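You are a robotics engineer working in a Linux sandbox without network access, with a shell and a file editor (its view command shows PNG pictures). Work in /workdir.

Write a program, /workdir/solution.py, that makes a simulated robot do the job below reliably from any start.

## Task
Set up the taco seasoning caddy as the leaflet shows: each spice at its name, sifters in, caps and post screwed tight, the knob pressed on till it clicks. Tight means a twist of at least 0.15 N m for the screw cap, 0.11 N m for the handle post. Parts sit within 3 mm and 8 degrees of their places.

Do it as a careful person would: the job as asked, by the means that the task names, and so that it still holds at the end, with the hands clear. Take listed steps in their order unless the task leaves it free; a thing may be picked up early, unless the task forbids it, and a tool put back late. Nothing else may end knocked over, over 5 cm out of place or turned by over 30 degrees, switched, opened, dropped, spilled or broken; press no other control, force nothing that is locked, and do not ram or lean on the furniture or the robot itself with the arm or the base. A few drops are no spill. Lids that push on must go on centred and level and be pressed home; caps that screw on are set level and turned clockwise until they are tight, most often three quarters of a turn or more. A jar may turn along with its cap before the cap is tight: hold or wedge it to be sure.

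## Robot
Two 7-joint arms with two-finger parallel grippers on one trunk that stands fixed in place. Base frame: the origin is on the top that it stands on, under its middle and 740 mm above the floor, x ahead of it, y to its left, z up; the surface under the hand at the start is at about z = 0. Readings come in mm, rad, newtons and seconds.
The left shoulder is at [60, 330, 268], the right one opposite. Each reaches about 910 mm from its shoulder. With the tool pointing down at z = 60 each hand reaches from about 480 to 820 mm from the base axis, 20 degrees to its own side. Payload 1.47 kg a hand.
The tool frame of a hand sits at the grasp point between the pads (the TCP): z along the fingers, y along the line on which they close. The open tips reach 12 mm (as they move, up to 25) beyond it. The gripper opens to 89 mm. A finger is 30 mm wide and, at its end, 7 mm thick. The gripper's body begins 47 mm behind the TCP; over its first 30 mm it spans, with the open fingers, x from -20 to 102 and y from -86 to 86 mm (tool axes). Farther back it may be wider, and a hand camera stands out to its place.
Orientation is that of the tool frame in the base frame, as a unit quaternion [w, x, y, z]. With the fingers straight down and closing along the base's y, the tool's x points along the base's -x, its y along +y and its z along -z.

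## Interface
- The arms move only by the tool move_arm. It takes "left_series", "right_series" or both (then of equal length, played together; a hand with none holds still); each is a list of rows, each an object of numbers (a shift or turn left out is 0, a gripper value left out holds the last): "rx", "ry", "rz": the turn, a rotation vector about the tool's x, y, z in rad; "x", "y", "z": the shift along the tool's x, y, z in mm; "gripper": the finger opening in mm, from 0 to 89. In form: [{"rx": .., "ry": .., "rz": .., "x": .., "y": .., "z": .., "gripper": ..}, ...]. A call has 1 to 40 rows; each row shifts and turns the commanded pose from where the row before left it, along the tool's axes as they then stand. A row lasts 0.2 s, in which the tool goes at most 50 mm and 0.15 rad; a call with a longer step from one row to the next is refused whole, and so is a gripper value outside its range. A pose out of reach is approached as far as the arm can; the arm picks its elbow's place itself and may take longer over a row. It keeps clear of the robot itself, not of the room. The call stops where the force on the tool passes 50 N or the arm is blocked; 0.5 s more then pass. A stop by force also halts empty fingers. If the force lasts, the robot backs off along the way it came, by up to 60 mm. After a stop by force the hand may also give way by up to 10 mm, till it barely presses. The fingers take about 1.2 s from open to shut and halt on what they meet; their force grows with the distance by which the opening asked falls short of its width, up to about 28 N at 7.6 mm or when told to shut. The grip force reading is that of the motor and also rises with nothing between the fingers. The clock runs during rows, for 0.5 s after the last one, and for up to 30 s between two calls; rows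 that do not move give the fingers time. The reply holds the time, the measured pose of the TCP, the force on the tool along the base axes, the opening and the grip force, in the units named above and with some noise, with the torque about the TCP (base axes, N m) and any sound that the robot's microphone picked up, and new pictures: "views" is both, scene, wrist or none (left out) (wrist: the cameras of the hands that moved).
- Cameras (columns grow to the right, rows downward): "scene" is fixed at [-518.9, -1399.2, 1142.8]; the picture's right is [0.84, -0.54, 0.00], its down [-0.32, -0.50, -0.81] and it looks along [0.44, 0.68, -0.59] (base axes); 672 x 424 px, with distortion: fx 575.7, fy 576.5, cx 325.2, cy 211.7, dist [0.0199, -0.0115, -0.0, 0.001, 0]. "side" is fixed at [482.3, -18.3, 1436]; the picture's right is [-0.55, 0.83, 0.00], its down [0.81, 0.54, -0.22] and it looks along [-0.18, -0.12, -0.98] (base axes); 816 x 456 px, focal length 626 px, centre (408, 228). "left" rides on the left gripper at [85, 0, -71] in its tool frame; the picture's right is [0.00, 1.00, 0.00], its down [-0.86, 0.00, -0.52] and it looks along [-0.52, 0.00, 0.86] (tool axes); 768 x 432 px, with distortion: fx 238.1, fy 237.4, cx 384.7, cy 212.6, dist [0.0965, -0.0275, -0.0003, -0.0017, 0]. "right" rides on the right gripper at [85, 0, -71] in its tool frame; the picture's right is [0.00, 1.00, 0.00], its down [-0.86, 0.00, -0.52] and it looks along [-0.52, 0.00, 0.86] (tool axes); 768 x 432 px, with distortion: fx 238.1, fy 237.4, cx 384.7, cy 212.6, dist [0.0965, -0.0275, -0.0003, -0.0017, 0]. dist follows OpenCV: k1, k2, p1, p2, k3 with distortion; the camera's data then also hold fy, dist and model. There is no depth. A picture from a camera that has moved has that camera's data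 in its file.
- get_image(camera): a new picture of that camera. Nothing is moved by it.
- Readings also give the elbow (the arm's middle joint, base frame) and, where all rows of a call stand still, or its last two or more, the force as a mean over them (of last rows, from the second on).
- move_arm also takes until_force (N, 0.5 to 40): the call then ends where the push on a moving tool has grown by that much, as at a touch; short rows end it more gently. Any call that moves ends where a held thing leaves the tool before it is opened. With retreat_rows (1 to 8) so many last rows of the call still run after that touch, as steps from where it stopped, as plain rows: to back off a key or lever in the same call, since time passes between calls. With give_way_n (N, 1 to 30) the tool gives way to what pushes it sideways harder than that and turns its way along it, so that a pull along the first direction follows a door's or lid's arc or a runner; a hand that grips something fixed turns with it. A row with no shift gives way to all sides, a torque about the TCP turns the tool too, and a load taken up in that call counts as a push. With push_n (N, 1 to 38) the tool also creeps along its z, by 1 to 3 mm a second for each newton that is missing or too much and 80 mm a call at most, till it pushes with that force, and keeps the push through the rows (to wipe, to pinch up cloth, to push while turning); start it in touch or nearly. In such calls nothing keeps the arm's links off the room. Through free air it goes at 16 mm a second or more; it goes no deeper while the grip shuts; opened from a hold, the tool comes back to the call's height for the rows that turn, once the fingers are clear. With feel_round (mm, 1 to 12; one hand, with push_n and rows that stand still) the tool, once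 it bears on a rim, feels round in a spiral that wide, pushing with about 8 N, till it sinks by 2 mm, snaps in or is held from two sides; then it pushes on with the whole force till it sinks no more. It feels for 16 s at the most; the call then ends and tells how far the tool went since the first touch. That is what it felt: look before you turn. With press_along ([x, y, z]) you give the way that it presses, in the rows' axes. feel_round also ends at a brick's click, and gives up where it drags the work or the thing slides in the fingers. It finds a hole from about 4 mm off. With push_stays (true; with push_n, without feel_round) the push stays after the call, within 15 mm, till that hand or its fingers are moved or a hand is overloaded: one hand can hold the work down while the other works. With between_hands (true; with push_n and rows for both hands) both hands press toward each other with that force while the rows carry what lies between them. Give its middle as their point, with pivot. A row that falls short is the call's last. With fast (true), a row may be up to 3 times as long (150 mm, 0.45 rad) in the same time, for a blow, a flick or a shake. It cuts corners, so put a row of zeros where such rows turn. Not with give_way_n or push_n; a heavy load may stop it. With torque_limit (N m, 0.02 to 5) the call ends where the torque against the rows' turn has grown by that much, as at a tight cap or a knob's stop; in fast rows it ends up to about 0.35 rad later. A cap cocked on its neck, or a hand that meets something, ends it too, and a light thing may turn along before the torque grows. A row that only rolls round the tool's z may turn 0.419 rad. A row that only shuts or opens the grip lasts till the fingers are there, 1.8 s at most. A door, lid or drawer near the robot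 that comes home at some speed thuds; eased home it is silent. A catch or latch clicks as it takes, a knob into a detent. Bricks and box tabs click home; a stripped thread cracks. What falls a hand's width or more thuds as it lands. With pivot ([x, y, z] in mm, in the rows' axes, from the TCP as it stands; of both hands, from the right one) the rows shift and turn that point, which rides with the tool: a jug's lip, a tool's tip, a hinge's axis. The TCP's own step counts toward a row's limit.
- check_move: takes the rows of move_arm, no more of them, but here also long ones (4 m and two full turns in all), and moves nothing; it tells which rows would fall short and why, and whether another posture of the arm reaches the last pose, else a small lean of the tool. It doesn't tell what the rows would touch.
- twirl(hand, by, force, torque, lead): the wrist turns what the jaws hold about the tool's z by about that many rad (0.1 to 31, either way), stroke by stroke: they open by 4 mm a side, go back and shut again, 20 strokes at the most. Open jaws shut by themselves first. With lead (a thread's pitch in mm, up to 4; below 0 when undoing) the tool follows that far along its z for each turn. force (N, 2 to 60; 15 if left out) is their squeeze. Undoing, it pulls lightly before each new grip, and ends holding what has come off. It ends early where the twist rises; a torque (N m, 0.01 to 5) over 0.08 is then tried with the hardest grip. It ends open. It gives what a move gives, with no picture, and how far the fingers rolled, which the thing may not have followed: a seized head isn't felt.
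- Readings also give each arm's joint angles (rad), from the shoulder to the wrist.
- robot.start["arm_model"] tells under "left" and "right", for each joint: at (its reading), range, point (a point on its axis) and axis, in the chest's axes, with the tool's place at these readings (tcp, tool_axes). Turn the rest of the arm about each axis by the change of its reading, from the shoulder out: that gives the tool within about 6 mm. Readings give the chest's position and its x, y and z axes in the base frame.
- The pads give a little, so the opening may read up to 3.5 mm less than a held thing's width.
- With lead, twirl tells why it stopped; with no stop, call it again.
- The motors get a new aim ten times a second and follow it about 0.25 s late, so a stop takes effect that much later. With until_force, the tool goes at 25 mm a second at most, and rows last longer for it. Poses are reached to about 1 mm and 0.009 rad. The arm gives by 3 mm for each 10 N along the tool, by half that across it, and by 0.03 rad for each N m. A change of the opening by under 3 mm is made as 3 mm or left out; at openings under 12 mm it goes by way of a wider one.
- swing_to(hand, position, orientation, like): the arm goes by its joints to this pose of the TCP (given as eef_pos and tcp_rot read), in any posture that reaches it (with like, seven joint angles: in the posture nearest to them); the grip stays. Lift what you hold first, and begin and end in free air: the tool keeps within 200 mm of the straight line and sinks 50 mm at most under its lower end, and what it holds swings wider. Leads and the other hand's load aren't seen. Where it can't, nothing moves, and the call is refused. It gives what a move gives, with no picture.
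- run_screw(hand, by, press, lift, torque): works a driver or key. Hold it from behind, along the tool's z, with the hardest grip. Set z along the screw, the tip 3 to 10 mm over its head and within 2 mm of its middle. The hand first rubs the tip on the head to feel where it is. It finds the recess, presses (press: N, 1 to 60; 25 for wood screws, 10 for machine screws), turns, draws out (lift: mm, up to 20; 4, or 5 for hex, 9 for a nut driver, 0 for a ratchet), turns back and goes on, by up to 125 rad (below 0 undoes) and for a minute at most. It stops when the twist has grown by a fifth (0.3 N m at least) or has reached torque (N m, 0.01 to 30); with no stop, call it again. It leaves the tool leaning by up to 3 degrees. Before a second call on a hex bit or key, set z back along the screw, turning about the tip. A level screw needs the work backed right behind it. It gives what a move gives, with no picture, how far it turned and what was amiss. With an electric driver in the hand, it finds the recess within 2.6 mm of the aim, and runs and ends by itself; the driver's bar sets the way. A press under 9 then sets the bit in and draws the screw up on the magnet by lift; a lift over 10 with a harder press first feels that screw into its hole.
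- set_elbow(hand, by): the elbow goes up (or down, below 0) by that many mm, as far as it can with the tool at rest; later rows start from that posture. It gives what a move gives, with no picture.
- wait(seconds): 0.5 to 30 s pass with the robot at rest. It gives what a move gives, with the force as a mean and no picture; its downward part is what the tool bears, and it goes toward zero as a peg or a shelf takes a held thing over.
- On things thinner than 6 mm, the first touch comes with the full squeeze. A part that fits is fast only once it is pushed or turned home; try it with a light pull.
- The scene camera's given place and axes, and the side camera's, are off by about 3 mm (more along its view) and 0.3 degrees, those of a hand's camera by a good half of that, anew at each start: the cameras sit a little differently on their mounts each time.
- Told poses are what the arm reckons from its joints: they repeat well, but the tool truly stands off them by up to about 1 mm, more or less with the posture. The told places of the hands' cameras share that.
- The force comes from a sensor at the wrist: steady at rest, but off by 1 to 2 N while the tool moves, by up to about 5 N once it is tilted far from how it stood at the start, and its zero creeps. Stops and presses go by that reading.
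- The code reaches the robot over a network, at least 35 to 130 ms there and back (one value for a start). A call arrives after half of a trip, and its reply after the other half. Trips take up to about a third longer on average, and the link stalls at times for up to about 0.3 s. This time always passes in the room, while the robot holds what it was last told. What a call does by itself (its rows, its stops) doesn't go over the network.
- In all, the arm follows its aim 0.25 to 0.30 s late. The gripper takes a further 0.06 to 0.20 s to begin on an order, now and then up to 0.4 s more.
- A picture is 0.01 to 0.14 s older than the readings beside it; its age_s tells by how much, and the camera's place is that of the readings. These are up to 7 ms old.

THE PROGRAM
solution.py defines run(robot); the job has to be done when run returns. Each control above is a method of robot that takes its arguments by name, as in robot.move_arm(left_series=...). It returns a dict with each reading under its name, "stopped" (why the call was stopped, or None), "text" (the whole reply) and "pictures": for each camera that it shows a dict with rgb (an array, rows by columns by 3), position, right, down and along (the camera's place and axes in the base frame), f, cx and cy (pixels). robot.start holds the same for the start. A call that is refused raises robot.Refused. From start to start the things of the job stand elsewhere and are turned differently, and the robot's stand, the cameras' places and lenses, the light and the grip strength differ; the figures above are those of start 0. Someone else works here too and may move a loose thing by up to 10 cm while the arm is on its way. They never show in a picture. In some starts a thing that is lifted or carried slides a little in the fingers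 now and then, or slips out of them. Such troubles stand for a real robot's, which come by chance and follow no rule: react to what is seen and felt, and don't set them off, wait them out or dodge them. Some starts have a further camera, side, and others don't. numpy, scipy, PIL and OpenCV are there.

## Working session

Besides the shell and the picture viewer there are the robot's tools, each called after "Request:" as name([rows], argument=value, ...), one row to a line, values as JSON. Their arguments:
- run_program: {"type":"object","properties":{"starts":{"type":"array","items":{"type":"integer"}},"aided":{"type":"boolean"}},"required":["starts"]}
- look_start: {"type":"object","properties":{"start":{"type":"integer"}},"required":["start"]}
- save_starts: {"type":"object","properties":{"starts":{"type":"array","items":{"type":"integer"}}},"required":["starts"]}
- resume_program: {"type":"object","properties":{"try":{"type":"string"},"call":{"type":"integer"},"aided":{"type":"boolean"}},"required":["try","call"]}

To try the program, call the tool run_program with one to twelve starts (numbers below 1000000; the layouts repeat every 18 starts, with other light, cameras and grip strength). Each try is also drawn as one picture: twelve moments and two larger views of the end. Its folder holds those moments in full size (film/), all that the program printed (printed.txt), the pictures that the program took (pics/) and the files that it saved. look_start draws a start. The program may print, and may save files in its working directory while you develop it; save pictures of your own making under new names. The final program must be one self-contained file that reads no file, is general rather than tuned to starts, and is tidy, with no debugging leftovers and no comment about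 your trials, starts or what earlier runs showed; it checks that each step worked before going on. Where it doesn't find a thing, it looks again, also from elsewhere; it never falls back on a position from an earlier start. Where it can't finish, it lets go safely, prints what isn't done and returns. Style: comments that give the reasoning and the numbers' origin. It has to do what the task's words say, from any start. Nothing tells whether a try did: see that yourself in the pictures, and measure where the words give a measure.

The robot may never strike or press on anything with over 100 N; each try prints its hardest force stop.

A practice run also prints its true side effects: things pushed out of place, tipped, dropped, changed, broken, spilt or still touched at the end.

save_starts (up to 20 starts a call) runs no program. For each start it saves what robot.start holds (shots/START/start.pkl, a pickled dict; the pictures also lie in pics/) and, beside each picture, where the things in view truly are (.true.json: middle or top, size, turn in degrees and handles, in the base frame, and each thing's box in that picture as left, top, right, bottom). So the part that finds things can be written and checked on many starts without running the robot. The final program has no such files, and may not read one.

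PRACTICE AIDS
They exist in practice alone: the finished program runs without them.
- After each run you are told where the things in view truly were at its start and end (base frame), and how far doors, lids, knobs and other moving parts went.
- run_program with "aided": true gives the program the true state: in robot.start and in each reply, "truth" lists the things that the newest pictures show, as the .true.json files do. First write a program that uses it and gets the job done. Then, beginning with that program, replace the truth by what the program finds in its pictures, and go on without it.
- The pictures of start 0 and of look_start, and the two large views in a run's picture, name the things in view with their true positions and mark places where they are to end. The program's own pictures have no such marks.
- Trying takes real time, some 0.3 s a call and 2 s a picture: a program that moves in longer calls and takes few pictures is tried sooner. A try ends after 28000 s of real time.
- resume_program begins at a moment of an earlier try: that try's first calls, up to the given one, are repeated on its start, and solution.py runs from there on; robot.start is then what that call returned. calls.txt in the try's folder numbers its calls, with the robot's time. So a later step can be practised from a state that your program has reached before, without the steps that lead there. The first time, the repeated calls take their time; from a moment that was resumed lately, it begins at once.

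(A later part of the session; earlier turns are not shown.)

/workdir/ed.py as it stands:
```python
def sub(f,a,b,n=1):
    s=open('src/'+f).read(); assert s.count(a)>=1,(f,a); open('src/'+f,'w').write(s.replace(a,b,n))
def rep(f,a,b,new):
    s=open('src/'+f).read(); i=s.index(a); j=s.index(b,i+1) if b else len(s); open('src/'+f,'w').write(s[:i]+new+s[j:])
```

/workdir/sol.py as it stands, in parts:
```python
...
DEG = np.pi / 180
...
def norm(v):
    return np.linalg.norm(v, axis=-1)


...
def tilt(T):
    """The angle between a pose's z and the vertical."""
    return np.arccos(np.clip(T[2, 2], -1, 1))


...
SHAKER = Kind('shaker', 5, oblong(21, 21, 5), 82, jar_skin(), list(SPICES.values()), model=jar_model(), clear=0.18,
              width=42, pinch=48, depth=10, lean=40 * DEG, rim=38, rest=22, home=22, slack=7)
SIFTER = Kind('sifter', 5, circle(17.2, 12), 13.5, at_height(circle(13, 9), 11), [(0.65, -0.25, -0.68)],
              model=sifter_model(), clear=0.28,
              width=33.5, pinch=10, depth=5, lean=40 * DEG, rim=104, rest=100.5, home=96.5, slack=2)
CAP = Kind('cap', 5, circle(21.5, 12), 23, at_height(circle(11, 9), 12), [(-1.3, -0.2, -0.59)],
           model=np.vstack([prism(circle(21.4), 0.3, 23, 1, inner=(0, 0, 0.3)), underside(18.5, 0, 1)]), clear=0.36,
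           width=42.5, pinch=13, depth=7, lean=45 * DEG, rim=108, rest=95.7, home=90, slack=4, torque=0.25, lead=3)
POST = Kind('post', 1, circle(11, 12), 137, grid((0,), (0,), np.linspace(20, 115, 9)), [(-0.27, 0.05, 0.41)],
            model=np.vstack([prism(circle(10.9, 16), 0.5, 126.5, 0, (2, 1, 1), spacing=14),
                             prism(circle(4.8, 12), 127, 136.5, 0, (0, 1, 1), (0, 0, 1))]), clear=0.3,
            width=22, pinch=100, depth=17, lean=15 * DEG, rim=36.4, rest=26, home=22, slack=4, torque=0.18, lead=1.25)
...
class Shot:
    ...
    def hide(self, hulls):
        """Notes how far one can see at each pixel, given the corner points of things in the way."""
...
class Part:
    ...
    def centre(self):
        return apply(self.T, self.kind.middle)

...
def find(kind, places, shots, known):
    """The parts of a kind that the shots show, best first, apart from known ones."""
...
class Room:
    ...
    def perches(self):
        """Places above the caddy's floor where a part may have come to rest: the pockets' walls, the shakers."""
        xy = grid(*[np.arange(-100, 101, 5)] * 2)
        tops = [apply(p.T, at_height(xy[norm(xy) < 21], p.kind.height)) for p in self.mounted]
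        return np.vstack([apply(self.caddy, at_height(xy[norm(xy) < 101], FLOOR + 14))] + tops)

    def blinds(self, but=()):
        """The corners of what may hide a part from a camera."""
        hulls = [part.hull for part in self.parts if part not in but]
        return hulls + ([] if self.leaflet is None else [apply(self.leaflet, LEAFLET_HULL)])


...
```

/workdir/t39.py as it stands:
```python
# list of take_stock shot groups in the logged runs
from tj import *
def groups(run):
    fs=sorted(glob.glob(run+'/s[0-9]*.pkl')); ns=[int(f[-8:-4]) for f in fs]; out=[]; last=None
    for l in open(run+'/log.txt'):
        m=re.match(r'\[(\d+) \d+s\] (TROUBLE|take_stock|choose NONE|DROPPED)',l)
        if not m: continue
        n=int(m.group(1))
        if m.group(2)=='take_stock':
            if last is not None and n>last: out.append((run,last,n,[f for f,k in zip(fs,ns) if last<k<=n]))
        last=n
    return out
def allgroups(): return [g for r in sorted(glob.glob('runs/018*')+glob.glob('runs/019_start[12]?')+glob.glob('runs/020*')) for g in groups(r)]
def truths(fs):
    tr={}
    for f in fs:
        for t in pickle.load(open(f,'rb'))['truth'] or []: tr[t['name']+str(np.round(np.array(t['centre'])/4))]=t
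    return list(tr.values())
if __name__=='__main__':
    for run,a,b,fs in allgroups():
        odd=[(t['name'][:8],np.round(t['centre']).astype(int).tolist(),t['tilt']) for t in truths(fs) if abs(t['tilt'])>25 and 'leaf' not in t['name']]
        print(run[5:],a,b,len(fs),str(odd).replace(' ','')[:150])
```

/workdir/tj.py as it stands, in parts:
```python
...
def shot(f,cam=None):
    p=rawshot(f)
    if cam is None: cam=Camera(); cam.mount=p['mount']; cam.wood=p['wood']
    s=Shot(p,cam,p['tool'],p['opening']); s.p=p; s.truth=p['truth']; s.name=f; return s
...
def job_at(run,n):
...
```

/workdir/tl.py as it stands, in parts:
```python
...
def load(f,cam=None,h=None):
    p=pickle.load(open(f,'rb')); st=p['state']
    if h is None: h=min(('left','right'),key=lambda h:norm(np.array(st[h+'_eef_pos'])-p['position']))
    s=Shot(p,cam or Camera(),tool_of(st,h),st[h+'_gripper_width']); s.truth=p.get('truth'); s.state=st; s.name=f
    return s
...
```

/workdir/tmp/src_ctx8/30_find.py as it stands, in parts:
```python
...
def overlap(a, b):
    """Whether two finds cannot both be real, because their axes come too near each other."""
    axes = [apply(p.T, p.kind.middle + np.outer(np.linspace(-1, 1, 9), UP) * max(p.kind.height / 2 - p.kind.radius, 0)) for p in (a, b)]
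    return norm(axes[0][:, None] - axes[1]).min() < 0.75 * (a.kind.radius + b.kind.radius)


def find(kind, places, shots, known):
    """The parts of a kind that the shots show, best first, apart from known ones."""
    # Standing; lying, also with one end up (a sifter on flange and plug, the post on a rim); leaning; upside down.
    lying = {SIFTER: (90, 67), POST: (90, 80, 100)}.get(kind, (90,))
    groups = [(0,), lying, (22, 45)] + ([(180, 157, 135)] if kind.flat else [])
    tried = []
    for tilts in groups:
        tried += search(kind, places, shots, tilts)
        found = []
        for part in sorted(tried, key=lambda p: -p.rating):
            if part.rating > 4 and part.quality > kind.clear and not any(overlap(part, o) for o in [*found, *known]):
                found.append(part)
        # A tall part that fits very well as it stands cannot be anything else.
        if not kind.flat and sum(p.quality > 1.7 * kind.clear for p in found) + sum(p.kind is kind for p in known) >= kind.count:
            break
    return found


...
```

```bash
cd /workdir; cat > t47.py <<'EOF'
# candidates of the finder on logged shot groups, labelled by truth -> tmp/cand_K.txt
from t39 import *
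import sol
K=int(sys.argv[1]); G=allgroups()[K::2]
out=open(f'tmp/cand_{K}.txt','w')
for run,a,b,fs in G:
    if len(fs)<4 or len(fs)>20: continue
    job,p=job_at(run,b); room=job.room; cams={}; shots=[]
    if room.caddy is None or not room.mats: continue
    for f in fs:
        r=pickle.load(open(f,'rb'))
        if r['wood'] is None: continue
        shots.append(shot(f))
    if not shots or shots[-1].truth is None: continue
    tr=truths(fs); hands={s.p['hand'] for s in shots}; sides=[1 if h=='left' else -1 for h in hands]
    room.parts=[q for q in room.parts if q in room.mounted]
    for s in shots: s.hide(room.blinds())
    places=room.places(np.array([340,0]),360,760); places=places[np.any([sd*(places[:,1]-room.caddy[1,3])>-150 for sd in sides],0)]; places=np.vstack([places,room.perches()])
    for kind in (SHAKER,SIFTER,CAP,POST):
        T=[t for t in tr if kind.name in t['name'] and 'caddy' not in t['name'] and not any(norm(q.centre-t['centre'])<8 for q in room.mounted)]
        if sum(q.kind is kind for q in room.mounted)>=kind.count: continue
        if not any(abs(t['tilt'])>25 for t in T): continue
        c0=kind.clear; kind.clear=0.6*c0; n0=kind.count; kind.count=99
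        found=find(kind,places,shots,list(room.mounted)); kind.clear=c0; kind.count=n0
        used=set()
        for q in found:
            t=min(T,key=lambda t:norm(q.centre-t['centre'])); d=norm(q.centre-t['centre'])
            lab='T' if d<7 and abs(tilt(q.T)/DEG-abs(t['tilt']))<28 else 'P' if d<20 else 'F'
            if lab!='F': used.add(id(t))
            print(run[5:],b,len(shots),kind.name,lab,f"{tilt(q.T)/DEG:.0f} {t['tilt'] if lab!='F' else -1} {q.rating:.1f} {q.quality:.2f}",q.centre.round().astype(int).tolist(),file=out,flush=True)
        for t in T:
            if id(t) not in used and any(sd*(t['centre'][1]-room.caddy[1,3])>-150 for sd in sides): print(run[5:],b,len(shots),kind.name,'M',-1,t['tilt'],0,0,np.round(t['centre']).astype(int).tolist(),file=out,flush=True)
EOF
(OMP_NUM_THREADS=1 timeout 570 python3 t47.py 0 2>&1 | tail -3) & (OMP_NUM_THREADS=1 timeout 570 python3 t47.py 1 2>&1 | tail -3); wait; cat tmp/cand_?.txt | wc -l; python3 t39.py | wc -l; tail -1 tmp/cand_0.txt
```

```text
212
145
018_start1012 74 9 shaker F 5 -1 4.2 0.13 [410, 140, 61]
```

```bash
cd /workdir; cut -d' ' -f1,2 tmp/cand_?.txt | uniq | tr '\n' ';'; echo; cat > t48.py <<'EOF'
import glob,numpy as np,collections
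rows=[l.split(None,9) for f in glob.glob('tmp/cand_?.txt') for l in open(f)]
for k,c in (('shaker',.18),('sifter',.28),('cap',.36),('post',.3)):
    print('==',k)
    for lab in 'TPFM':
        r=sorted([(float(x[7]),float(x[8]),x[6],x[5],x[0],x[1]) for x in rows if x[3]==k and x[4]==lab])
        if lab=='T': r=[x for x in r if x[0]<8 or x[1]<c*1.15]
        if lab=='F': r=[x for x in r if x[0]>5.5 or x[1]>c]
        print(lab,sum(x[3]==k and x[4]==lab for x in rows),' '.join(f"r{x[0]}q{x[1]*100:.0f}/{x[2] if lab!='F' else x[3]}"+(f"@{x[4]}:{x[5]}" if lab in 'M' else '') for x in r[-40:]))
EOF
python3 t48.py
```

```text
018_start0 96;018_start1009 232;018_start1009 349;018_start1009 417;018_start1009 514;018_start1009 582;018_start1009 651;018_start1010 74;018_start1010 160;018_start1010 224;018_start1010 289;018_start1012 74;018_start0 172;018_start1009 150;018_start1009 288;018_start1009 382;018_start1009 451;018_start1010 195;018_start1015 107;018_start3 157;018_start8 171;019_start20 444;019_start27 186;020_start3001 211;020_start3001 461;020_start3001 538;
== shaker
T 37 
P 0 
F 77 r4.3q22/2 r4.7q20/84 r5.1q23/91 r5.2q20/85 r5.3q20/88 r5.3q24/46 r5.6q23/95 r5.7q16/3 r5.7q16/94 r5.7q18/94 r5.7q19/90 r5.7q20/91 r5.8q16/85 r5.8q19/3 r5.9q17/88 r6.0q16/87 r6.0q17/84 r6.0q18/46 r6.1q17/89 r6.1q19/88 r6.2q16/94 r6.3q20/50 r6.3q22/91 r6.4q18/22 r6.4q18/46 r6.4q20/85 r6.4q22/95 r6.7q22/90 r6.7q23/90 r6.8q15/39 r6.8q16/91 r6.8q19/19 r6.8q20/90 r6.8q22/2 r7.1q23/87 r7.2q18/19 r7.8q17/94 r7.8q19/50 r8.1q20/89 r8.8q21/88
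M 0 
== sifter
T 19 r5.1q28/180 r7.1q31/180
P 0 
F 35 r4.2q35/65 r4.2q36/65 r4.4q29/91 r4.4q31/88 r4.5q29/94 r4.5q34/91 r4.6q30/94 r5.4q30/88 r5.9q23/45 r6.7q37/132
M 0 
== cap
T 15 r9.1q39/135 r9.2q37/134
P 0 
F 0 
M 0 
== post
T 2 
P 2 r12.5q40/90 r14.1q43/90
F 24 r5.6q29/89 r6.0q25/88 r6.1q26/90 r6.2q24/77 r7.0q24/100 r7.0q28/90 r7.3q26/81 r7.5q24/98 r8.1q35/90 r8.3q36/90 r8.4q35/91 r9.0q26/97 r9.2q32/90 r11.3q31/89
M 1 r0.0q0/90@018_start1009:349
```

```bash
cd /workdir; cat > e1.py <<'EOF'
from ed import *
sub('30_find.py', """            if part.rating > 4 and part.quality > kind.clear and not any(overlap(part, o) for o in [*found, *known]):
""", """            # A flat part on its edge shows little outline; the right colour makes up for some of that.
            least = kind.clear * (0.8 if kind.flat and part.rating > 6.5 else 1)
            if part.rating > 4 and part.quality > least and not any(overlap(part, o) for o in [*found, *known]):
""")
EOF
python3 e1.py; ./build.sh dev; (timeout 250 python3 t31.py 2>&1 | tail -12 | cut -c1-200) & (timeout 250 python3 t12.py 2>&1 | tail -5 | cut -c1-200); wait; head -5 t12.py t31.py
```

```text
Traceback (most recent call last):
  File "/workdir/t12.py", line 3, in <module>
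    rng=np.random.default_rng(int(sys.argv[1])); N=int(sys.argv[2]); kinds=[KD[k] for k in sys.argv[3].split(',')]
                                  ~~~~~~~~^^^
IndexError: list index out of range
Traceback (most recent call last):
  File "/workdir/t31.py", line 3, in <module>
    rng=np.random.default_rng(int(sys.argv[1])); N=int(sys.argv[2]); kinds=[KD[k] for k in sys.argv[3].split(',')]
                                  ~~~~~~~~^^^
IndexError: list index out of range
==> t12.py <==
# Monte Carlo: one fallen part in mid job
from fake import *
rng=np.random.default_rng(int(sys.argv[1])); N=int(sys.argv[2]); kinds=[KD[k] for k in sys.argv[3].split(',')]
for it in range(N):
    run=rng.choice(['016_start0','016_start3','016_start8','016_start5','016_start7','014_start4'])

==> t31.py <==
# Monte Carlo: a part fallen in among the shakers
from fake import *
rng=np.random.default_rng(int(sys.argv[1])); N=int(sys.argv[2]); kinds=[KD[k] for k in sys.argv[3].split(',')]
for it in range(N):
    run=rng.choice(['016_start0','016_start3','016_start8','016_start5','016_start7'])
```

```bash
cd /workdir; (timeout 400 python3 t31.py 3 16 sifter,cap,post,knob 2>&1 | cut -c1-200)
```

```text
OK  7 sifter r3 a255 tilt 20 up 10 11s j3 was taken out t | j4 was taken out t | grasp slant 5 st True {'clear': 1.0}
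OK  3 cap r11 a307 tilt 20 up 6 9s j4 was taken out t | j3 was taken out t | grasp slant 11 st True {'clear': 1.6}
OK  3 post r39 a213 tilt 20 up 0 2s grasp slant 18 st True {'clear': 1.9}
OK  7 knob r93 a77 tilt 160 up 0 2s grasp slant 30 st False {'clear': 1.5}
BAD 8 sifter r16 a4 tilt 90 up 0 3s j0 was taken out t | j4 was taken out t | j1 was taken out t | ifter is to be fou {'clear': 10.2}
OK  7 cap r7 a77 tilt 90 up 4 5s j1 was taken out t | j0 was taken out t | j2 was taken out t | grasp slant 52 st True {'clear': 1.0}
OK  7 post r5 a339 tilt 20 up 0 1s grasp slant 20 st True {'clear': 11.3}
BAD 0 knob r77 a214 tilt 90 up 0 14s j3 was taken out t | j2 was taken out t | j1 was taken out t | nob is to be found {'clear': 8.8}
OK  7 sifter r83 a7 tilt 180 up 16 3s grasp slant 10 st False {'clear': 0.6}
OK  0 cap r94 a79 tilt 180 up 16 2s grasp slant 50 st False {'clear': 1.7}
OK  0 post r28 a268 tilt 25 up 10 3s grasp slant 10 st True {'clear': 13.6}
OK  7 knob r32 a283 tilt 0 up 16 18s j3 was taken out t | j4 was taken out t | grasp slant 15 st True {'clear': 2.3}
OK  0 sifter r0 a95 tilt 180 up 14 7s j1 was taken out t | j0 was taken out t | grasp slant 40 st False {'clear': 2.9}
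OK  3 cap r6 a85 tilt 90 up 4 6s j1 was taken out t | j0 was taken out t | j2 was taken out t | grasp slant 45 st False {'clear': 3.1}
OK  5 post r105 a67 tilt 25 up 0 1s grasp slant 25 st True {'clear': 22.7}
OK  3 knob r91 a150 tilt 20 up 0 3s grasp slant 16 st True {'clear': 1.0}
```

Request:
run_program(starts=[190,191,192,194,196,3003,3010], aided=true)

```text
start 190: the program ran to its end; ended at 1283 s after 681 calls; force stops 0; side effects: none; picture: runs/021_start190/film.png
truly, at the start (base frame, mm): chilli shaker middle [439.0, 295.0, 48.0], turned -57.0 degrees; cumin shaker middle [175.0, 426.0, 41.0], turned -47.0 degrees; paprika shaker middle [282.0, 370.0, 48.0], turned -72.0 degrees; garlic shaker middle [206.0, 308.0, 45.0], turned -76.0 degrees; oregano shaker middle [407.0, 378.0, 48.0], turned -129.0 degrees; sifter insert middle [240.0, -55.0, 14.0], turned 17.0 degrees; sifter insert middle [248.0, -132.0, 14.0], turned 98.0 degrees; sifter insert middle [303.0, -221.0, 14.0], turned 13.0 degrees; sifter insert middle [245.0, -234.0, 14.0], turned 29.0 degrees; sifter insert middle [317.0, -165.0, 14.0], turned -90.0 degrees; screw cap middle [383.0, -90.0, 19.0], turned -90.0 degrees; screw cap middle [383.0, -165.0, 19.0], turned -90.0 degrees; screw cap middle [373.0, -293.0, 16.0], turned -36.0 degrees; screw cap middle [448.0, -90.0, 19.0], turned -90.0 degrees; screw cap middle [461.0, -159.0, 19.0], turned -118.0 degrees; handle post middle [441.0, 456.0, 76.0], turned -89.0 degrees
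truly, at the end (base frame, mm): chilli shaker middle [279.0, 100.0, 63.0], turned -89.0 degrees; cumin shaker middle [325.0, 38.0, 63.0], turned -108.0 degrees; paprika shaker middle [398.0, 62.0, 63.0], turned -36.0 degrees; garlic shaker middle [399.0, 139.0, 63.0], turned -54.0 degrees; oregano shaker middle [325.0, 162.0, 63.0], turned -162.0 degrees; sifter insert middle [399.0, 139.0, 104.0], turned 23.0 degrees; sifter insert middle [399.0, 63.0, 103.0], turned 92.0 degrees; sifter insert middle [52.0, -36.0, 17.0], turned -36.0 degrees; sifter insert middle [324.0, 162.0, 104.0], turned 33.0 degrees; sifter insert middle [279.0, 101.0, 104.0], turned -89.0 degrees; screw cap middle [383.0, -90.0, 19.0], turned -90.0 degrees; screw cap middle [383.0, -165.0, 19.0], turned -90.0 degrees; screw cap middle [373.0, -293.0, 16.0], turned -36.0 degrees; screw cap middle [448.0, -90.0, 19.0], turned -90.0 degrees; screw cap middle [461.0, -159.0, 19.0], turned -118.0 degrees; handle post middle [441.0, 456.0, 76.0], turned -89.0 degrees
Not done: cap of CHILLI, cap of PAPRIKA, sifter of CUMIN, cap of CUMIN, cap of GARLIC, cap | [681 1283s] END cpu 541 real 1840 pics 283 MB 307 |  troubles 9

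start 191: the program ran to its end; ended at 1623 s after 815 calls; force stops 0; side effects: none; picture: runs/021_start191/film.png
truly, at the start (base frame, mm): chilli shaker middle [404.0, 256.0, 48.0], turned 89.0 degrees; cumin shaker middle [245.0, 242.0, 48.0], turned 49.0 degrees; paprika shaker middle [177.0, 60.0, 41.0], turned 176.0 degrees; garlic shaker middle [263.0, 98.0, 48.0], turned 47.0 degrees; oregano shaker middle [478.0, 145.0, 48.0], turned 162.0 degrees; sifter insert middle [279.0, -293.0, 14.0], turned -92.0 degrees; sifter insert middle [243.0, -348.0, 14.0], turned 30.0 degrees; sifter insert middle [252.0, -440.0, 14.0], turned -90.0 degrees; sifter insert middle [175.0, -355.0, 7.0], turned -113.0 degrees; sifter insert middle [174.0, -273.0, 7.0], turned 157.0 degrees; screw cap middle [383.0, -290.0, 19.0], turned -90.0 degrees; screw cap middle [383.0, -365.0, 19.0], turned -90.0 degrees; screw cap middle [319.0, -473.0, 19.0], turned -119.0 degrees; screw cap middle [448.0, -290.0, 19.0], turned -90.0 degrees; screw cap middle [457.0, -417.0, 19.0], turned -22.0 degrees; handle post middle [462.0, 238.0, 76.0], turned -91.0 degrees
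truly, at the end (base frame, mm): chilli shaker middle [279.0, -100.0, 63.0], turned 178.0 degrees; cumin shaker middle [325.0, -163.0, 63.0], turned 69.0 degrees; paprika shaker middle [399.0, -139.0, 63.0], turned 143.0 degrees; garlic shaker middle [398.0, -61.0, 63.0], turned 33.0 degrees; oregano shaker middle [324.0, -38.0, 63.0], turned -163.0 degrees; sifter insert middle [279.0, -100.0, 103.0], turned -97.0 degrees; sifter insert middle [399.0, -138.0, 103.0], turned -173.0 degrees; sifter insert middle [324.0, -163.0, 103.0], turned -93.0 degrees; sifter insert middle [325.0, -37.0, 103.0], turned -111.0 degrees; sifter insert middle [399.0, -61.0, 103.0], turned 160.0 degrees; screw cap middle [399.0, -139.0, 102.0], turned 163.0 degrees; screw cap middle [279.0, -100.0, 102.0], turned -158.0 degrees; screw cap middle [398.0, -61.0, 102.0], turned 170.0 degrees; screw cap middle [325.0, -163.0, 102.0], turned -167.0 degrees; screw cap middle [324.0, -38.0, 102.0], turned -90.0 degrees; handle post middle [345.0, -100.0, 91.0], turned 51.0 degrees
The caddy is set up. | [815 1623s] END cpu 295 real 2644 pics 270 MB 287 |  troubles 9

start 192: the program ran to its end; ended at 1003 s after 486 calls; force stops 0; side effects: none; picture: runs/021_start192/film.png
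truly, at the start (base frame, mm): chilli shaker middle [494.0, 205.0, 46.0], turned 45.0 degrees; cumin shaker middle [189.0, 279.0, 41.0], turned 136.0 degrees; paprika shaker middle [190.0, 167.0, 41.0], turned 90.0 degrees; garlic shaker middle [315.0, 216.0, 48.0], turned 70.0 degrees; oregano shaker middle [465.0, 122.0, 48.0], turned 113.0 degrees; sifter insert middle [256.0, -391.0, 14.0], turned 49.0 degrees; sifter insert middle [174.0, -248.0, 7.0], turned 87.0 degrees; sifter insert middle [270.0, -312.0, 14.0], turned 3.0 degrees; sifter insert middle [313.0, -247.0, 14.0], turned 90.0 degrees; sifter insert middle [317.0, -315.0, 14.0], turned -90.0 degrees; screw cap middle [383.0, -240.0, 19.0], turned -90.0 degrees; screw cap middle [383.0, -315.0, 19.0], turned -90.0 degrees; screw cap middle [370.0, -417.0, 19.0], turned -162.0 degrees; screw cap middle [448.0, -240.0, 19.0], turned -90.0 degrees; screw cap middle [469.0, -320.0, 19.0], turned -86.0 degrees; handle post middle [440.0, 290.0, 76.0], turned -90.0 degrees
truly, at the end (base frame, mm): chilli shaker middle [279.0, -49.0, 63.0], turned -2.0 degrees; cumin shaker middle [324.0, -112.0, 63.0], turned -108.0 degrees; paprika shaker middle [398.0, -88.0, 63.0], turned 53.0 degrees; garlic shaker middle [398.0, -10.0, 63.0], turned 35.0 degrees; oregano shaker middle [324.0, 14.0, 63.0], turned 107.0 degrees; sifter insert middle [398.0, -10.0, 103.0], turned 54.0 degrees; sifter insert middle [325.0, 14.0, 103.0], turned 89.0 degrees; sifter insert middle [324.0, -111.0, 103.0], turned -2.0 degrees; sifter insert middle [279.0, -49.0, 103.0], turned 89.0 degrees; sifter insert middle [398.0, -87.0, 103.0], turned -98.0 degrees; screw cap middle [398.0, -88.0, 102.0], turned 161.0 degrees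; screw cap middle [324.0, -112.0, 102.0], turned -165.0 degrees; screw cap middle [324.0, 14.0, 102.0], turned 140.0 degrees; screw cap middle [279.0, -49.0, 102.0], turned 169.0 degrees; screw cap middle [398.0, -10.0, 102.0], turned -150.0 degrees; handle post middle [344.0, -49.0, 91.0], turned 52.0 degrees
The caddy is set up. | [486 1003s] END cpu 55 real 1675 pics 149 MB 287 |  troubles 0

start 194: the program ran to its end; ended at 1106 s after 567 calls; force stops 0; side effects: none; picture: runs/021_start194/film.png
truly, at the start (base frame, mm): chilli shaker middle [414.0, 183.0, 48.0], turned -18.0 degrees; cumin shaker middle [229.0, 295.0, 48.0], turned -36.0 degrees; paprika shaker middle [178.0, 119.0, 48.0], turned 16.0 degrees; garlic shaker middle [249.0, 118.0, 48.0], turned 40.0 degrees; oregano shaker middle [306.0, 307.0, 48.0], turned -5.0 degrees; sifter insert middle [160.0, -252.0, 12.0], turned 28.0 degrees; sifter insert middle [202.0, -315.0, 14.0], turned -90.0 degrees; sifter insert middle [202.0, -390.0, 14.0], turned -90.0 degrees; sifter insert middle [249.0, -207.0, 14.0], turned 29.0 degrees; sifter insert middle [258.0, -339.0, 14.0], turned 60.0 degrees; screw cap middle [333.0, -240.0, 19.0], turned -90.0 degrees; screw cap middle [338.0, -326.0, 19.0], turned -6.0 degrees; screw cap middle [273.0, -414.0, 19.0], turned 52.0 degrees; screw cap middle [434.0, -229.0, 19.0], turned -57.0 degrees; screw cap middle [398.0, -315.0, 19.0], turned -90.0 degrees; handle post middle [390.0, 290.0, 76.0], turned -90.0 degrees
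truly, at the end (base frame, mm): chilli shaker middle [229.0, -50.0, 63.0], turned 0.0 degrees; cumin shaker middle [275.0, -113.0, 63.0], turned -20.0 degrees; paprika shaker middle [348.0, -89.0, 63.0], turned -37.0 degrees; garlic shaker middle [349.0, -11.0, 63.0], turned 34.0 degrees; oregano shaker middle [275.0, 13.0, 63.0], turned -73.0 degrees; sifter insert middle [349.0, -11.0, 103.0], turned 29.0 degrees; sifter insert middle [275.0, 14.0, 103.0], turned -74.0 degrees; sifter insert middle [276.0, -113.0, 103.0], turned -96.0 degrees; sifter insert middle [348.0, -89.0, 103.0], turned 23.0 degrees; sifter insert middle [229.0, -50.0, 103.0], turned 60.0 degrees; screw cap middle [275.0, -113.0, 102.0], turned 165.0 degrees; screw cap middle [349.0, -11.0, 102.0], turned -101.0 degrees; screw cap middle [229.0, -50.0, 102.0], turned -4.0 degrees; screw cap middle [275.0, 13.0, 102.0], turned -129.0 degrees; screw cap middle [348.0, -89.0, 102.0], turned -164.0 degrees; handle post middle [295.0, -50.0, 91.0], turned 54.0 degrees
The caddy is set up. | [567 1106s] END cpu 94 real 1695 pics 184 MB 285 |  troubles 3

start 196: the program ran to its end; ended at 1007 s after 484 calls; force stops 0; side effects: none; picture: runs/021_start196/film.png
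truly, at the start (base frame, mm): chilli shaker middle [393.0, 328.0, 48.0], turned -105.0 degrees; cumin shaker middle [313.0, 326.0, 48.0], turned -16.0 degrees; paprika shaker middle [171.0, 187.0, 41.0], turned -88.0 degrees; garlic shaker middle [286.0, 254.0, 48.0], turned -156.0 degrees; oregano shaker middle [462.0, 173.0, 48.0], turned -51.0 degrees; sifter insert middle [174.0, -221.0, 7.0], turned 153.0 degrees; sifter insert middle [246.0, -288.0, 14.0], turned -173.0 degrees; sifter insert middle [313.0, -318.0, 14.0], turned -119.0 degrees; sifter insert middle [279.0, -218.0, 14.0], turned -179.0 degrees; sifter insert middle [317.0, -265.0, 14.0], turned -90.0 degrees; screw cap middle [383.0, -190.0, 19.0], turned -90.0 degrees; screw cap middle [383.0, -265.0, 19.0], turned -90.0 degrees; screw cap middle [383.0, -340.0, 19.0], turned -90.0 degrees; screw cap middle [479.0, -191.0, 19.0], turned 165.0 degrees; screw cap middle [492.0, -272.0, 17.0], turned -166.0 degrees; handle post middle [468.0, 330.0, 76.0], turned -94.0 degrees
truly, at the end (base frame, mm): chilli shaker middle [279.0, 0.0, 63.0], turned -91.0 degrees; cumin shaker middle [325.0, -63.0, 63.0], turned -109.0 degrees; paprika shaker middle [399.0, -39.0, 63.0], turned -129.0 degrees; garlic shaker middle [399.0, 39.0, 63.0], turned -143.0 degrees; oregano shaker middle [325.0, 63.0, 63.0], turned -75.0 degrees; sifter insert middle [325.0, 63.0, 103.0], turned 154.0 degrees; sifter insert middle [325.0, -62.0, 103.0], turned -178.0 degrees; sifter insert middle [399.0, -39.0, 103.0], turned -98.0 degrees; sifter insert middle [400.0, 39.0, 103.0], turned -172.0 degrees; sifter insert middle [279.0, 1.0, 103.0], turned -91.0 degrees; screw cap middle [325.0, -63.0, 102.0], turned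 165.0 degrees; screw cap middle [279.0, 0.0, 102.0], turned -145.0 degrees; screw cap middle [399.0, -39.0, 102.0], turned -167.0 degrees; screw cap middle [399.0, 39.0, 102.0], turned 74.0 degrees; screw cap middle [325.0, 63.0, 102.0], turned 92.0 degrees; handle post middle [345.0, 0.0, 91.0], turned 74.0 degrees
The caddy is set up. | [484 1007s] END cpu 65 real 1708 pics 149 MB 287 |  troubles 0

start 3003: the program ran to its end; ended at 1728 s after 915 calls; force stops 0; side effects: none; picture: runs/021_start3003/film.png
truly, at the start (base frame, mm): chilli shaker middle [416.0, 487.0, 48.0], turned 52.0 degrees; cumin shaker middle [270.0, 540.0, 48.0], turned -92.0 degrees; paprika shaker middle [328.0, 475.0, 48.0], turned 43.0 degrees; garlic shaker middle [164.0, 488.0, 41.0], turned -33.0 degrees; oregano shaker middle [457.0, 392.0, 48.0], turned -146.0 degrees; sifter insert middle [252.0, 38.0, 14.0], turned 107.0 degrees; sifter insert middle [172.0, -36.0, 7.0], turned -61.0 degrees; sifter insert middle [284.0, -128.0, 14.0], turned -30.0 degrees; sifter insert middle [313.0, 46.0, 14.0], turned 95.0 degrees; sifter insert middle [317.0, -65.0, 14.0], turned -90.0 degrees; screw cap middle [383.0, 10.0, 19.0], turned -90.0 degrees; screw cap middle [383.0, -65.0, 19.0], turned -90.0 degrees; screw cap middle [352.0, -162.0, 19.0], turned -179.0 degrees; screw cap middle [463.0, 12.0, 19.0], turned 109.0 degrees; screw cap middle [448.0, -65.0, 19.0], turned -90.0 degrees; handle post middle [440.0, 543.0, 76.0], turned -89.0 degrees
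truly, at the end (base frame, mm): chilli shaker middle [548.0, -138.0, 41.0], turned -79.0 degrees; cumin shaker middle [324.0, 136.0, 63.0], turned -108.0 degrees; paprika shaker middle [409.0, -18.0, 48.0], turned 50.0 degrees; garlic shaker middle [398.0, 238.0, 63.0], turned -144.0 degrees; oregano shaker middle [324.0, 262.0, 63.0], turned -163.0 degrees; sifter insert middle [398.0, 239.0, 103.0], turned 113.0 degrees; sifter insert middle [409.0, -18.0, 88.0], turned -71.0 degrees; sifter insert middle [549.0, -138.0, 81.0], turned -110.0 degrees; sifter insert middle [324.0, 262.0, 103.0], turned 97.0 degrees; sifter insert middle [324.0, 137.0, 103.0], turned -50.0 degrees; screw cap middle [548.0, -138.0, 80.0], turned 104.0 degrees; screw cap middle [409.0, -18.0, 87.0], turned 162.0 degrees; screw cap middle [398.0, 238.0, 102.0], turned 8.0 degrees; screw cap middle [324.0, 136.0, 102.0], turned 3.0 degrees; screw cap middle [324.0, 262.0, 102.0], turned 172.0 degrees; handle post middle [344.0, 200.0, 91.0], turned 25.0 degrees
Not done: CHILLI, PAPRIKA, CUMIN, knob | [915 1728s] END cpu 315 real 2933 pics 329 MB 303 |  troubles 14

start 3010: the program ran to its end; ended at 2120 s after 959 calls; force stops 0; side effects: none; picture: runs/021_start3010/film.png
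truly, at the start (base frame, mm): chilli shaker middle [411.0, 298.0, 48.0], turned 167.0 degrees; cumin shaker middle [172.0, 440.0, 41.0], turned -99.0 degrees; paprika shaker middle [263.0, 260.0, 48.0], turned -31.0 degrees; garlic shaker middle [169.0, 264.0, 41.0], turned -66.0 degrees; oregano shaker middle [349.0, 410.0, 48.0], turned 82.0 degrees; sifter insert middle [175.0, -142.0, 7.0], turned 78.0 degrees; sifter insert middle [180.0, -55.0, 7.0], turned -10.0 degrees; sifter insert middle [316.0, -229.0, 14.0], turned -96.0 degrees; sifter insert middle [250.0, -136.0, 14.0], turned -12.0 degrees; sifter insert middle [323.0, -76.0, 14.0], turned 149.0 degrees; screw cap middle [383.0, -90.0, 19.0], turned -90.0 degrees; screw cap middle [383.0, -165.0, 19.0], turned -90.0 degrees; screw cap middle [372.0, -293.0, 16.0], turned 85.0 degrees; screw cap middle [472.0, -77.0, 19.0], turned 75.0 degrees; screw cap middle [471.0, -178.0, 19.0], turned -87.0 degrees; handle post middle [440.0, 440.0, 76.0], turned -90.0 degrees
truly, at the end (base frame, mm): chilli shaker middle [324.0, 223.0, 39.0], turned -178.0 degrees; cumin shaker middle [247.0, 220.0, 41.0], turned -157.0 degrees; paprika shaker middle [398.0, 61.0, 63.0], turned -36.0 degrees; garlic shaker middle [398.0, 139.0, 63.0], turned 36.0 degrees; oregano shaker middle [333.0, 138.0, 61.0], turned 55.0 degrees; sifter insert middle [175.0, -142.0, 7.0], turned 78.0 degrees; sifter insert middle [180.0, -55.0, 7.0], turned -10.0 degrees; sifter insert middle [316.0, -229.0, 14.0], turned -96.0 degrees; sifter insert middle [250.0, -136.0, 14.0], turned -12.0 degrees; sifter insert middle [323.0, -76.0, 14.0], turned 149.0 degrees; screw cap middle [383.0, -90.0, 19.0], turned -90.0 degrees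; screw cap middle [383.0, -165.0, 19.0], turned -90.0 degrees; screw cap middle [372.0, -293.0, 16.0], turned 85.0 degrees; screw cap middle [472.0, -77.0, 19.0], turned 75.0 degrees; screw cap middle [471.0, -178.0, 19.0], turned -87.0 degrees; handle post middle [440.0, 440.0, 76.0], turned -90.0 degrees
Not done: CHILLI, sifter of CHILLI, cap of CHILLI, sifter of PAPRIKA, cap of PAPRIKA, CUMI | [959 2120s] END cpu 1403 real 3306 pics 443 MB 343 |  troubles 29
```

```bash
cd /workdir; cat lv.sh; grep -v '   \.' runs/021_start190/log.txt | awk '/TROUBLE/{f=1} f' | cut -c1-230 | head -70
```

```text
#!/bin/bash
# lv.sh run a b [all] : log lines for calls a..b
if [ -n "$4" ]; then awk -F'[][ ]' -v a=$2 -v b=$3 '$2>=a && $2<=b' runs/$1/log.txt | cut -c1-260; else awk -F'[][ ]' -v a=$2 -v b=$3 '$2>=a && $2<=b' runs/$1/log.txt | grep -v '    \. \|follow_caddy True' | cut -c1-230; fi
[86 150s] TROUBLE in refit the CUMIN is not where it was seen
the CUMIN is not where it was seen; looking again
[103 169s] follow_caddy True [344.78, 99.72] 35.98 q 0.56 
[107 174s] follow_caddy True [344.82, 100.18] 35.91 q 0.56 
[107 174s] seat look_again new shaker off [-1.   3.7  1.1] tilt 5.0 q 0.10 rating 2.2 n 2 err [-73.4 -23.7   1. ] paprika tilt 0
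[107 174s] take_stock CUMI[164,495,41]/1/r22 GARL[206,309,45]/14/r21 OREG[407,378,48]/1/r15 post[441,456,75]/0/r17. (36.5s)
[107 174s] choose == OREGANO: OREGANO [407.3 377.7  48. ] left at [409.7 375.7  68.2] yaw -38 slant 14 play 14 straight True 
[111 209s] refit OREGANO [407.7 377.8  48. ] tilt 0.0 q 0.49 last 0.55 err [ 0.7 -0.2  0. ] oregano tilt 0 tints [ 0.  0.  0.  9. 64.] 
[114 213s] refit OREGANO [407.6 377.8  48. ] tilt 0.0 q 0.51 last 0.42 err [ 0.6 -0.2  0. ] oregano tilt 0 tints [ 0.  0.  1.  7. 54.] 
[115 215s] take_hold OREGANO foot [ 8.2 -0.  62. ] lean -9.9 
[117 217s] check_hold foot [ 8.2  0.  62. ] q 0.57 err [-0.3 -0.1 -0.2] oregano tilt 0 
[119 220s] check_hold foot [ 8.2 -0.  62. ] q 0.50 err [-0.4 -0.1 -0.1] oregano tilt 0 
[119 220s] follow_caddy True [344.47, 100.49] 35.81 q 0.40 
[121 224s] insert shaker foot at [ 0.3 -0.5 -0.1] 
[128 231s] follow_caddy True [344.6, 99.77] 35.94 q 0.51 
[128 231s] seat inspect new shaker off [ 0.6 -0.6 -0.1] tilt 0.5 q 0.50 rating 13.2 n 2 err [-0.4 -0.  -0.1] oregano tilt 0
[128 231s] choose == GARLIC: GARLIC [205.8 308.8  44.8] left at [208.8 310.2  64.3] yaw 12 slant 21 play 14 straight True 
[132 235s] refit GARLIC [206.9 308.   46.3] tilt 13.6 q 0.51 last 0.49 err [0.9 0.  1.3] garlic tilt 13 tints [ 0.  0.  7. 78. 20.] 
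[135 239s] refit GARLIC [206.7 308.2  46. ] tilt 13.8 q 0.50 last 0.48 err [0.7 0.2 1. ] garlic tilt 13 tints [ 0.  0. 12. 61. 29.] 
[136 241s] take_hold GARLIC foot [27.6  0.  53.7] lean -35.1 
[138 243s] check_hold foot [27.6 -0.  53.7] q 0.55 err [1.  0.3 1.2] garlic tilt 14 
[140 247s] check_hold foot [27.6 -0.  53.7] q 0.45 err [1.6 1.1 0.1] garlic tilt 1 
[140 247s] follow_caddy True [344.22, 99.49] 35.97 q 0.45 
[142 251s] insert shaker foot at [1.3 0.9 0.9] 
[149 257s] follow_caddy True [344.58, 99.7] 35.91 q 0.54 
[149 257s] seat inspect new shaker off [-0.8  0.1 -0.2] tilt 0.4 q 0.46 rating 13.0 n 2 err [-0.8 -0.7 -0.2] garlic tilt 0
[149 257s] choose == CUMIN: CUMIN [164.4 494.8  40.9] left at [166.6 497.2  61.1] yaw 44 slant 14 play 14 straight True 
[153 262s] refit CUMIN [164.1 495.3  41. ] tilt 0.0 q 0.47 last 0.50 err [0.1 0.3 0. ] cumin tilt 0 tints [ 3. 10. 67.  1.  7.] 
[156 266s] refit CUMIN [164.3 495.   41. ] tilt 0.0 q 0.52 last 0.37 err [0.3 0.  0. ] cumin tilt 0 tints [ 2.  9. 57.  1.  6.] 
[157 268s] take_hold CUMIN foot [ 7.9  0.  60.9] lean -10.0 
[159 269s] check_hold foot [ 7.7  0.  59.5] q 0.56 err [0.2 0.3 1.9] cumin tilt 0 
[161 277s] check_hold foot [ 7.7  0.  59.5] q 0.58 err [0.7 0.2 1. ] cumin tilt 0 
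[161 277s] follow_caddy True [344.69, 100.54] 35.98 q 0.44 
[163 281s] insert shaker foot at [ 1.7 -0.3  1.4] (1.1s)
[170 288s] follow_caddy True [344.59, 100.2] 35.98 q 0.58 
[170 288s] seat inspect new shaker off [ 1.  -0.6  0.4] tilt 0.5 q 0.51 rating 13.9 n 2 err [-0.  -0.6  0.4] cumin tilt 0
[170 288s] choose == sifter of CHILLI: sifter [ 317.5 -163.9   13.8] right at [ 317.8 -164.3   36.5] yaw 45 slant 1 play 14 straight True 
[175 295s] refit sifter [ 317.4 -164.4   13.8] tilt 0.0 q 0.69 last 0.61 err [ 0.4  0.6 -0.2] sifter tilt 0 
[178 299s] refit sifter [ 317.4 -164.5   13.8] tilt 0.0 q 0.66 last 0.55 err [ 0.4  0.5 -0.2] sifter tilt 0 
[179 300s] take_hold sifter foot [-0.2 -0.  29.6] lean 0.2 
[181 302s] check_hold foot [-0.2  0.  29.6] q 0.34 err [0.2 0.7 0.5] sifter tilt 0 
[183 307s] check_hold foot [-0.2 -0.  29.6] q 0.42 err [-0.5  0.2  0.7] sifter tilt 0 
[183 307s] follow_caddy True [345.18, 100.66] 36.20 q 0.52 
[185 309s] insert sifter foot at [-0.4  0.8 -0.3] 
[190 315s] follow_caddy True [345.57, 100.86] 36.22 q 0.55 
[190 315s] seat inspect new sifter off [-0.4  1.2 -0.5] tilt 0.4 q 0.67 rating 12.3 n 2 err [-0.2  0.6  0.7] sifter tilt 1
[196 327s] choose == sifter of PAPRIKA: sifter [ 248.4 -131.2   13.7] right at [ 248.1 -131.5   36.4] yaw 105 slant 1 play 14 straight True 
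[200 334s] refit sifter [ 248.5 -131.7   13.8] tilt 0.0 q 0.71 last 0.65 err [ 0.5  0.3 -0.2] sifter tilt 0 
[203 337s] refit sifter [ 248.6 -131.5   13.8] tilt 0.0 q 0.68 last 0.55 err [ 0.6  0.5 -0.2] sifter tilt 0 
[204 339s] take_hold sifter foot [ 0.1  0.  29.4] lean -0.0 
[206 340s] check_hold foot [ 0.1 -0.  29.4] q 0.42 err [0.4 0.5 0.9] sifter tilt 0 
[208 345s] check_hold foot [ 0.1  0.  29.4] q 0.51 err [-0.2  0.3  0.8] sifter tilt 0 
[208 345s] follow_caddy True [344.98, 100.66] 36.31 q 0.54 
[210 348s] insert sifter foot at [0.  0.4 0.2] 
[215 353s] follow_caddy True [344.99, 100.33] 36.28 q 0.58 
[215 353s] seat inspect new sifter off [0.4 0.9 0.3] tilt 0.5 q 0.70 rating 13.2 n 2 err [0.1 0.  0.6] sifter tilt 1
[221 365s] choose == sifter of CUMIN: sifter [ 302.9 -220.4   13.2] right at [ 303.5 -220.3   35.9] yaw 15 slant 1 play 14 straight True 
[225 370s] refit sifter [ 304.  -220.4   13.8] tilt 0.0 q 0.69 last 0.57 err [ 1.   0.6 -0.2] sifter tilt 0 
[228 375s] refit sifter [ 303.8 -220.6   13.8] tilt 0.0 q 0.61 last 0.43 err [ 0.8  0.4 -0.2] sifter tilt 0 
[229 377s] take_hold sifter foot [-0.4  0.  29.8] lean 0.1 
[231 378s] check_hold foot [-0.4 -0.  29.8] q 0.27 err [0.3 0.7 0.6] sifter tilt 0 
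[232 383s] TROUBLE in carry the sifter slipped in the fingers
the sifter slipped in the fingers; looking again
[251 402s] follow_caddy True [345.04, 100.9] 36.17 q 0.57 
[255 409s] follow_caddy True [345.15, 101.03] 36.25 q 0.58 
[255 409s] seat look_again new sifter off [ 0.5  0.5 -4.2] tilt 0.3 q 0.15 rating 0.5 n 2 err [-73.7 -24.4   0.1] sifter tilt 0
[255 409s] take_stock sift[240,-54,14]/3/r15 sift[246,-234,15]/10/r14 sift[514,221,14]/46/r6 cap[449,-89,19]/2/r20 cap[384,-89,18]/1/r20 cap[384,-165,18]/3/r19 cap[462,-158,19]/3/r18 cap[375,-293,15]/13/r15 knob[486,-226,19]/4/r14
[255 409s] choose == sifter of GARLIC: sifter [240.3 -54.5  13.8] right at [239.8 -55.4  36.4] yaw 135 slant 3 play 14 straight True 
[259 442s] refit sifter [240.3 -54.6  13.8] tilt 0.0 q 0.71 last 0.65 err [ 0.3  0.4 -0.2] sifter tilt 0 
[262 446s] refit sifter [240.3 -54.3  13.8] tilt 0.0 q 0.68 last 0.52 err [ 0.3  0.7 -0.2] sifter tilt 0 
```

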